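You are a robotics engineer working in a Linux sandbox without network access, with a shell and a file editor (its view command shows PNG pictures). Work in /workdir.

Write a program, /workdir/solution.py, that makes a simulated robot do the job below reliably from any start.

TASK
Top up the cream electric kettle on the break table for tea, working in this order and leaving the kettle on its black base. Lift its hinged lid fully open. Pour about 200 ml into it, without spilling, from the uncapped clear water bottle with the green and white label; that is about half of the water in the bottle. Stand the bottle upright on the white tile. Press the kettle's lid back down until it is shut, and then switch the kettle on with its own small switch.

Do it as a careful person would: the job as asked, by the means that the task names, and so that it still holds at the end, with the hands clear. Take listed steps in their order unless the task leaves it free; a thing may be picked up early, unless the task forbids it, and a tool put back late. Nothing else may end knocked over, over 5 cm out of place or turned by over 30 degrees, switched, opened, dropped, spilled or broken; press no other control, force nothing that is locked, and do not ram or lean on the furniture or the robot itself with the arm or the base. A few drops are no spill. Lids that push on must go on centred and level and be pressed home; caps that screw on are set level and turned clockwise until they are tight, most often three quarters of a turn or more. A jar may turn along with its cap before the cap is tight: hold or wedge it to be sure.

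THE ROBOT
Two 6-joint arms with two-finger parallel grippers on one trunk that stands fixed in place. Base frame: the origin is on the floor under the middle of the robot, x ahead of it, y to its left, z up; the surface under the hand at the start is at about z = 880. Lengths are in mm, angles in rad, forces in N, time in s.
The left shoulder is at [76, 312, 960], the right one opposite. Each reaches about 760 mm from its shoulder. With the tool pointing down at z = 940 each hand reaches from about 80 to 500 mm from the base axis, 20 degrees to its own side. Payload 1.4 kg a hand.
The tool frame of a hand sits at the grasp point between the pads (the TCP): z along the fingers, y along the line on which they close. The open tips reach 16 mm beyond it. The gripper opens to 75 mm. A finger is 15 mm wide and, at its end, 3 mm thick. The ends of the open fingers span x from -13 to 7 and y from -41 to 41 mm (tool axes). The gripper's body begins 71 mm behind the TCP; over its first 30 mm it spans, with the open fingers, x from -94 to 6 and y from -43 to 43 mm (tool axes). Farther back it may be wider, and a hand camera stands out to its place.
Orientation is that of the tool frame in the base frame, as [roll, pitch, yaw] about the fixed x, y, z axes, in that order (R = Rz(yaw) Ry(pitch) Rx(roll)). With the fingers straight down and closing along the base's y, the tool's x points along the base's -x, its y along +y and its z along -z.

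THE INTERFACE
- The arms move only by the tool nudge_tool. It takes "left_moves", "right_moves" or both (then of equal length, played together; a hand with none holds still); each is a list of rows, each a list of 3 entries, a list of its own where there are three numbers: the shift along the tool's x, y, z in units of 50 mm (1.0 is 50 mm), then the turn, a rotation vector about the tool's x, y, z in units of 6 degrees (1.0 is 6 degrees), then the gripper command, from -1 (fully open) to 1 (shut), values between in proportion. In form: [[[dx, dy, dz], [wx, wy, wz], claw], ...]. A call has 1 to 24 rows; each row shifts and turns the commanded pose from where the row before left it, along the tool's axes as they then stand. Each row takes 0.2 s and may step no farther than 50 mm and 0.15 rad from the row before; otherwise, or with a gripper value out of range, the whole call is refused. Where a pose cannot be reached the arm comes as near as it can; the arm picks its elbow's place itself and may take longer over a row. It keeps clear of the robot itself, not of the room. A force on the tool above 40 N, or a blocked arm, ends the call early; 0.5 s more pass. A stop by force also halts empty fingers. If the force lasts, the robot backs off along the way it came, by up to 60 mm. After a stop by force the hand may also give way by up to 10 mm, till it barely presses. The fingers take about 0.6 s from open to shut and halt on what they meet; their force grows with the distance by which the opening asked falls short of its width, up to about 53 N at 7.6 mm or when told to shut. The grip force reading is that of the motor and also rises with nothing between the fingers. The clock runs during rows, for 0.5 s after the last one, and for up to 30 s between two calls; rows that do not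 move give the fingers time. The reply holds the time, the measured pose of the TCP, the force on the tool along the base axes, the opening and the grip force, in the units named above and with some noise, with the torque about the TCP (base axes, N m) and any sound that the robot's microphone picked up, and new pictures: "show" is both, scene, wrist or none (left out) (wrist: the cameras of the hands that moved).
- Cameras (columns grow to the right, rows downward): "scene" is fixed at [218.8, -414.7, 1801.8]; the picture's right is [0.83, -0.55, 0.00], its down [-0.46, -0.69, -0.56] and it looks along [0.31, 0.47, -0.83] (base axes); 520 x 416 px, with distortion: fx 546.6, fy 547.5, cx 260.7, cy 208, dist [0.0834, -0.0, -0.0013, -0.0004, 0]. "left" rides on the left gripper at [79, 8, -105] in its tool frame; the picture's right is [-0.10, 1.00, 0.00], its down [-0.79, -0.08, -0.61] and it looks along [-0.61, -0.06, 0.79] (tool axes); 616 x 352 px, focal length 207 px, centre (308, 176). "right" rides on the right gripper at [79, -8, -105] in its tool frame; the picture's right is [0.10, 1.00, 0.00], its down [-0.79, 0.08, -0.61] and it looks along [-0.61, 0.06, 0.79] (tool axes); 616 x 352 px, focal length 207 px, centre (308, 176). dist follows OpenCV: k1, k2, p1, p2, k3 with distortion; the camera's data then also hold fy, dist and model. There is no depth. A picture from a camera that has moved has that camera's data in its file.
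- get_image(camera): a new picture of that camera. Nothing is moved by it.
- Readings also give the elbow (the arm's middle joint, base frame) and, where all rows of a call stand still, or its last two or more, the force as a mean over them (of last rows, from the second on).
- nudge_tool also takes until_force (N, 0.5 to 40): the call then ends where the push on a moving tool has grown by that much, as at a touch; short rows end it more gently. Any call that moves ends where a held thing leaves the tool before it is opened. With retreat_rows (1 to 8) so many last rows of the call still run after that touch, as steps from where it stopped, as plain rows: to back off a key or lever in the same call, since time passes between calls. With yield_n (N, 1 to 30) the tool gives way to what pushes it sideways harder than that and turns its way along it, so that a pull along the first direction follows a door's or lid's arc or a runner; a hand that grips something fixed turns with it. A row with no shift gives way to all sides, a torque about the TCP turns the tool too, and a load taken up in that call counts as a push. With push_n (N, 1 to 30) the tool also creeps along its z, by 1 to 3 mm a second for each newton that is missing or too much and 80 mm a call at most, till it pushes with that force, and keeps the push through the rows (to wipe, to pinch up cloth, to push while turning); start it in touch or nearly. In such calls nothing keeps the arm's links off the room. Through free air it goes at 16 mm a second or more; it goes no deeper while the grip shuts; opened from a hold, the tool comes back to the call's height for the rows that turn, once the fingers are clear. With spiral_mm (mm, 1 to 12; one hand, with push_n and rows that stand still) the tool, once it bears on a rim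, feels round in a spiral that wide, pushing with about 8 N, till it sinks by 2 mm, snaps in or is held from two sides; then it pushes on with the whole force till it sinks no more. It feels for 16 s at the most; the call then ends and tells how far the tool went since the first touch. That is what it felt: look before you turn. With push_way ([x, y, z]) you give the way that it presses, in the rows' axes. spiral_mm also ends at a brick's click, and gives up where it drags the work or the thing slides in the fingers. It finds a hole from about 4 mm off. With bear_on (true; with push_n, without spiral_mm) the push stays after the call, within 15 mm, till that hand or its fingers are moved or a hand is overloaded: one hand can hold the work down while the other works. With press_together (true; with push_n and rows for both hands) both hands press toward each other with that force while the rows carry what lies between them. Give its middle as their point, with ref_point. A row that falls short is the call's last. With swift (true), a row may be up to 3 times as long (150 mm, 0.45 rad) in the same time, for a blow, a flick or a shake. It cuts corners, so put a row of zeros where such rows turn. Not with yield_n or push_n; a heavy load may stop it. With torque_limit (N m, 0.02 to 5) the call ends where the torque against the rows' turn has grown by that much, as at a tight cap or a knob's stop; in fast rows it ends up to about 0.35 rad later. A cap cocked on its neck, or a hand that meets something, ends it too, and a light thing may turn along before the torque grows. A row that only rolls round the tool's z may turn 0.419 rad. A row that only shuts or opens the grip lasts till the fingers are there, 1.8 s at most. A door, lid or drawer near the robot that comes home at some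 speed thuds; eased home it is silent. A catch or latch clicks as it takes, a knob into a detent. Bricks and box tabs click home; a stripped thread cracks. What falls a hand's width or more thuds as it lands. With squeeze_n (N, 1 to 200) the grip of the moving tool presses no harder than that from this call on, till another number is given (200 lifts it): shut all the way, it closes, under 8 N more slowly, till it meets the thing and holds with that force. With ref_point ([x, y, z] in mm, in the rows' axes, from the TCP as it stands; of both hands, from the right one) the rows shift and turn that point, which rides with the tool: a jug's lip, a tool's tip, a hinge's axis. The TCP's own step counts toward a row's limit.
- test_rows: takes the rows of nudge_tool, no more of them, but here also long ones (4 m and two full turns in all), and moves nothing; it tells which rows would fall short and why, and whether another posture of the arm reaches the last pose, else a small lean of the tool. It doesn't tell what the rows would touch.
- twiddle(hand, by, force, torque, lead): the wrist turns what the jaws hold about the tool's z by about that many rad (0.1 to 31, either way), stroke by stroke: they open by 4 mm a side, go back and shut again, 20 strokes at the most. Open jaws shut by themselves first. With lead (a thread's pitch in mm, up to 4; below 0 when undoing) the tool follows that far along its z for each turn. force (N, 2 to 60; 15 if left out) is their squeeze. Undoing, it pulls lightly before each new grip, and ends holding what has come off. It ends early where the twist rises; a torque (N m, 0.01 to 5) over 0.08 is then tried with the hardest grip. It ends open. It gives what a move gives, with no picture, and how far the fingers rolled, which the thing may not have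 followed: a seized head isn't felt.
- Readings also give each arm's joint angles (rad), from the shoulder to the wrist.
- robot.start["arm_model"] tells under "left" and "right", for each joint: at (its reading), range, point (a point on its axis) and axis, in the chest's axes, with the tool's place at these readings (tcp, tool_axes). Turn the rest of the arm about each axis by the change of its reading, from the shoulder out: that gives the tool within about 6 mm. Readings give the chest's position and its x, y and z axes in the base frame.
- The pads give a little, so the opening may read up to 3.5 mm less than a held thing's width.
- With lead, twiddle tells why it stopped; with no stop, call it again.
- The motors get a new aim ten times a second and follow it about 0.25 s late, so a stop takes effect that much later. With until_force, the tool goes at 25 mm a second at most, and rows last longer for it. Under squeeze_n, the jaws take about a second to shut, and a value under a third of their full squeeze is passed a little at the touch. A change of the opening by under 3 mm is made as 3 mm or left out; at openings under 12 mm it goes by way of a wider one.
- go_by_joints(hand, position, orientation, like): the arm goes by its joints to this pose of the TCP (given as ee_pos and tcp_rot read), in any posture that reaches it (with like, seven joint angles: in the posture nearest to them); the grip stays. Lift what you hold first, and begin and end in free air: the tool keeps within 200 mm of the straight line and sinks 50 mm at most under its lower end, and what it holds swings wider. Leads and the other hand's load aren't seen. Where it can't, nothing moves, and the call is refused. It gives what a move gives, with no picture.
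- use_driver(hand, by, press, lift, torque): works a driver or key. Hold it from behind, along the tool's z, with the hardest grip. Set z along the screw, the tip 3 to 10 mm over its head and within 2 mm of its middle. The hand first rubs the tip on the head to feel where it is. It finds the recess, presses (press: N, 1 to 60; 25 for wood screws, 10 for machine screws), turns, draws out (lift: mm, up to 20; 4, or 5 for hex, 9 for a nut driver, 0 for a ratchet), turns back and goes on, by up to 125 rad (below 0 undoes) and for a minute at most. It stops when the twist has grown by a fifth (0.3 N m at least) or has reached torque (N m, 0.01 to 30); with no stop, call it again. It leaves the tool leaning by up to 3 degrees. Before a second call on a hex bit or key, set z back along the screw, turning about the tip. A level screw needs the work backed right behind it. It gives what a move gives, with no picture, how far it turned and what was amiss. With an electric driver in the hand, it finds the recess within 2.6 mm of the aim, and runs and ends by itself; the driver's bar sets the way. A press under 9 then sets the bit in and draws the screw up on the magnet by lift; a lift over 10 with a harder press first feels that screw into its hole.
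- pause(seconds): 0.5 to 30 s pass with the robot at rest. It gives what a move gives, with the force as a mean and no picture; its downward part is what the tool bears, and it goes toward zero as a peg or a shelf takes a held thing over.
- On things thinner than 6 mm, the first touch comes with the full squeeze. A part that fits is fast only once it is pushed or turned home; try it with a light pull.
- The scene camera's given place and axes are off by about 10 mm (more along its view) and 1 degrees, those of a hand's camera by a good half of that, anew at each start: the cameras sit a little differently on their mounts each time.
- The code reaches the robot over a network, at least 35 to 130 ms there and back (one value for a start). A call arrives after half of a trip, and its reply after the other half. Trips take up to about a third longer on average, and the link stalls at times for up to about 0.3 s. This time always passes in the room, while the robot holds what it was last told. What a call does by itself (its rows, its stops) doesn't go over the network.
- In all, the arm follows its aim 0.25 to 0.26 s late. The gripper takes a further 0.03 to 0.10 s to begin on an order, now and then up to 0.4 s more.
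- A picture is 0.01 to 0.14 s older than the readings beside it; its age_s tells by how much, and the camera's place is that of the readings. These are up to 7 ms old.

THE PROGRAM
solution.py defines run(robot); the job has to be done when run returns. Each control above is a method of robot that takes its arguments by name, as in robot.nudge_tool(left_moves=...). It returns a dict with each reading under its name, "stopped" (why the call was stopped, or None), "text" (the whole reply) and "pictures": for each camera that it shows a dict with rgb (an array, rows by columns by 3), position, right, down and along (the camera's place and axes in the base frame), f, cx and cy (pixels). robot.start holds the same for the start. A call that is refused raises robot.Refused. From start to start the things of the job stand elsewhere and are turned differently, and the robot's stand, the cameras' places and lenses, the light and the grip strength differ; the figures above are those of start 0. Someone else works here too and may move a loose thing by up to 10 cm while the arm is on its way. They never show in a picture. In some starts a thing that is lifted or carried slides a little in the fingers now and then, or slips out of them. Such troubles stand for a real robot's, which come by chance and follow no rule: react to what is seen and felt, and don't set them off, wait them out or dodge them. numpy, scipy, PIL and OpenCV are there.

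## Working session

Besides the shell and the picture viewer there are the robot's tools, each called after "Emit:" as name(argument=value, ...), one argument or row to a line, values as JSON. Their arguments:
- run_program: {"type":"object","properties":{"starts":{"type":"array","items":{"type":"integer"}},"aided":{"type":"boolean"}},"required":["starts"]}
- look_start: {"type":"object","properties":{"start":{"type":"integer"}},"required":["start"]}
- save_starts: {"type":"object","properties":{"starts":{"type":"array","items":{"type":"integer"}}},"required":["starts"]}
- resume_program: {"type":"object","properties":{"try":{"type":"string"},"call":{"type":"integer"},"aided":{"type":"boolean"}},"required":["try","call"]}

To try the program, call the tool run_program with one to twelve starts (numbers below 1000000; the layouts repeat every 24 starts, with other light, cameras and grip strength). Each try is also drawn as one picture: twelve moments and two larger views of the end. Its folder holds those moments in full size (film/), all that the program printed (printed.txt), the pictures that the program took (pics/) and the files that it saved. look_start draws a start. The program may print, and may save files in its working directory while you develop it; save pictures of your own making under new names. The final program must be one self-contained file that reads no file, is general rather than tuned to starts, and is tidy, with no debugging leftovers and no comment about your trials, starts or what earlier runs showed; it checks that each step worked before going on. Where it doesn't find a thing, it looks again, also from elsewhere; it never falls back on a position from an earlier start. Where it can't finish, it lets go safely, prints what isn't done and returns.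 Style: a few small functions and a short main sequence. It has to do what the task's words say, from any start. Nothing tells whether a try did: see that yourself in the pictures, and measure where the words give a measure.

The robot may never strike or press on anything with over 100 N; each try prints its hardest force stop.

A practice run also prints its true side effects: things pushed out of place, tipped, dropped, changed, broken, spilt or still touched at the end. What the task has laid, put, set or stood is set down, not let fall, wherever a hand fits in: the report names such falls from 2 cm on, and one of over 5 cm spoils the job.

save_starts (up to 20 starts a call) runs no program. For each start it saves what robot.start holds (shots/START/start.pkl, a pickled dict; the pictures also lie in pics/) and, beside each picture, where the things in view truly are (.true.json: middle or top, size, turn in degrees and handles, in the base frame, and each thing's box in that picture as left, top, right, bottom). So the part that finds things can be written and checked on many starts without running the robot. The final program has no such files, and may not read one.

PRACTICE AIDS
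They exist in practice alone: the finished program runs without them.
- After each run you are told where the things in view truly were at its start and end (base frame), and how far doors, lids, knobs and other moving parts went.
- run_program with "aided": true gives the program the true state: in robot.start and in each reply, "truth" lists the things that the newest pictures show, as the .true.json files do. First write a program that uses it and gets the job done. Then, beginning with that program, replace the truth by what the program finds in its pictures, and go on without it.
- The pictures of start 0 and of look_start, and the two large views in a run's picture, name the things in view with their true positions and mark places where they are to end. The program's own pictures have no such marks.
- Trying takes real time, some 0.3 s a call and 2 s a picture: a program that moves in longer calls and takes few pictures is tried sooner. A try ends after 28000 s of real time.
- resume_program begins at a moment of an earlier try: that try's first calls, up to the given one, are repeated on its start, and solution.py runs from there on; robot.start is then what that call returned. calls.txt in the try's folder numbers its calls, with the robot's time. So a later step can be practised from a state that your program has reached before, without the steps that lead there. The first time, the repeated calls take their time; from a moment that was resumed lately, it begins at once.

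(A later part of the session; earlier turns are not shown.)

View /workdir/v/lv35.png

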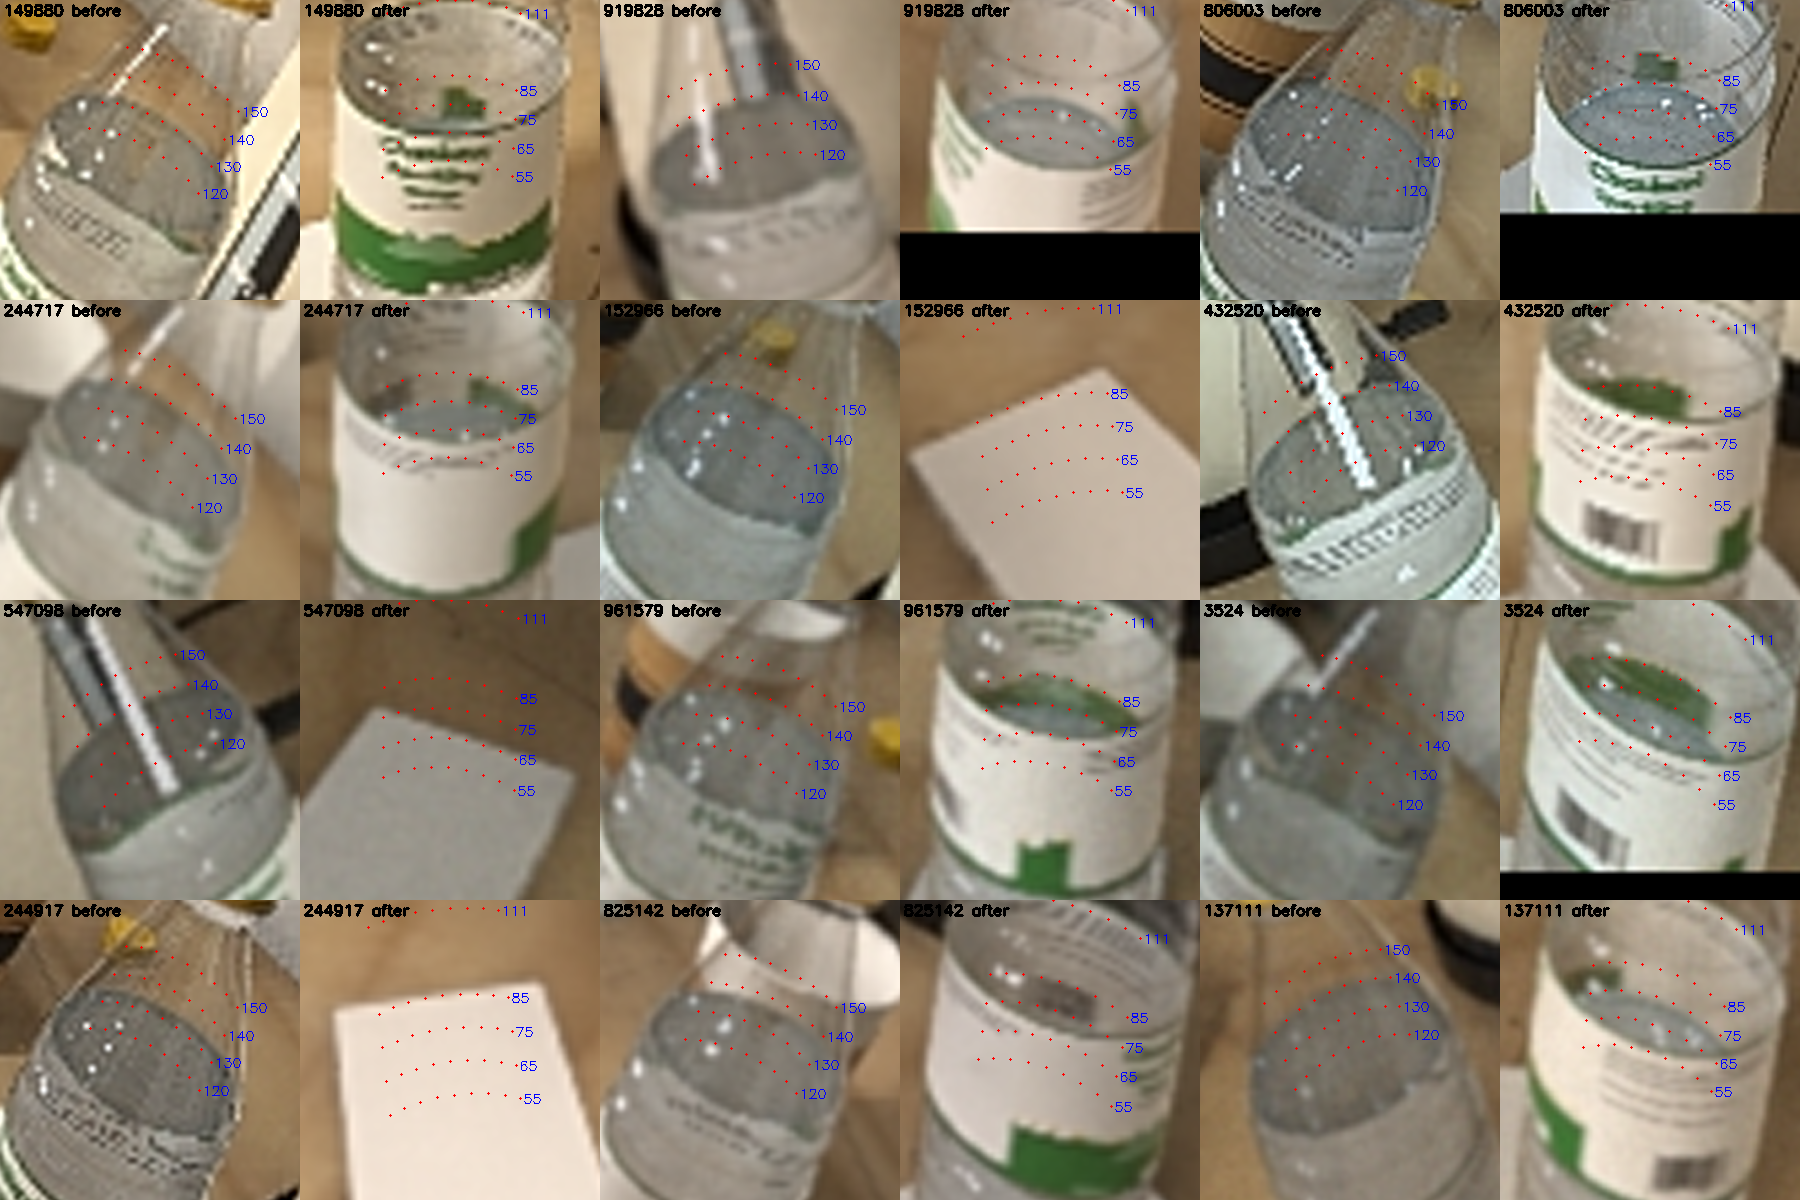

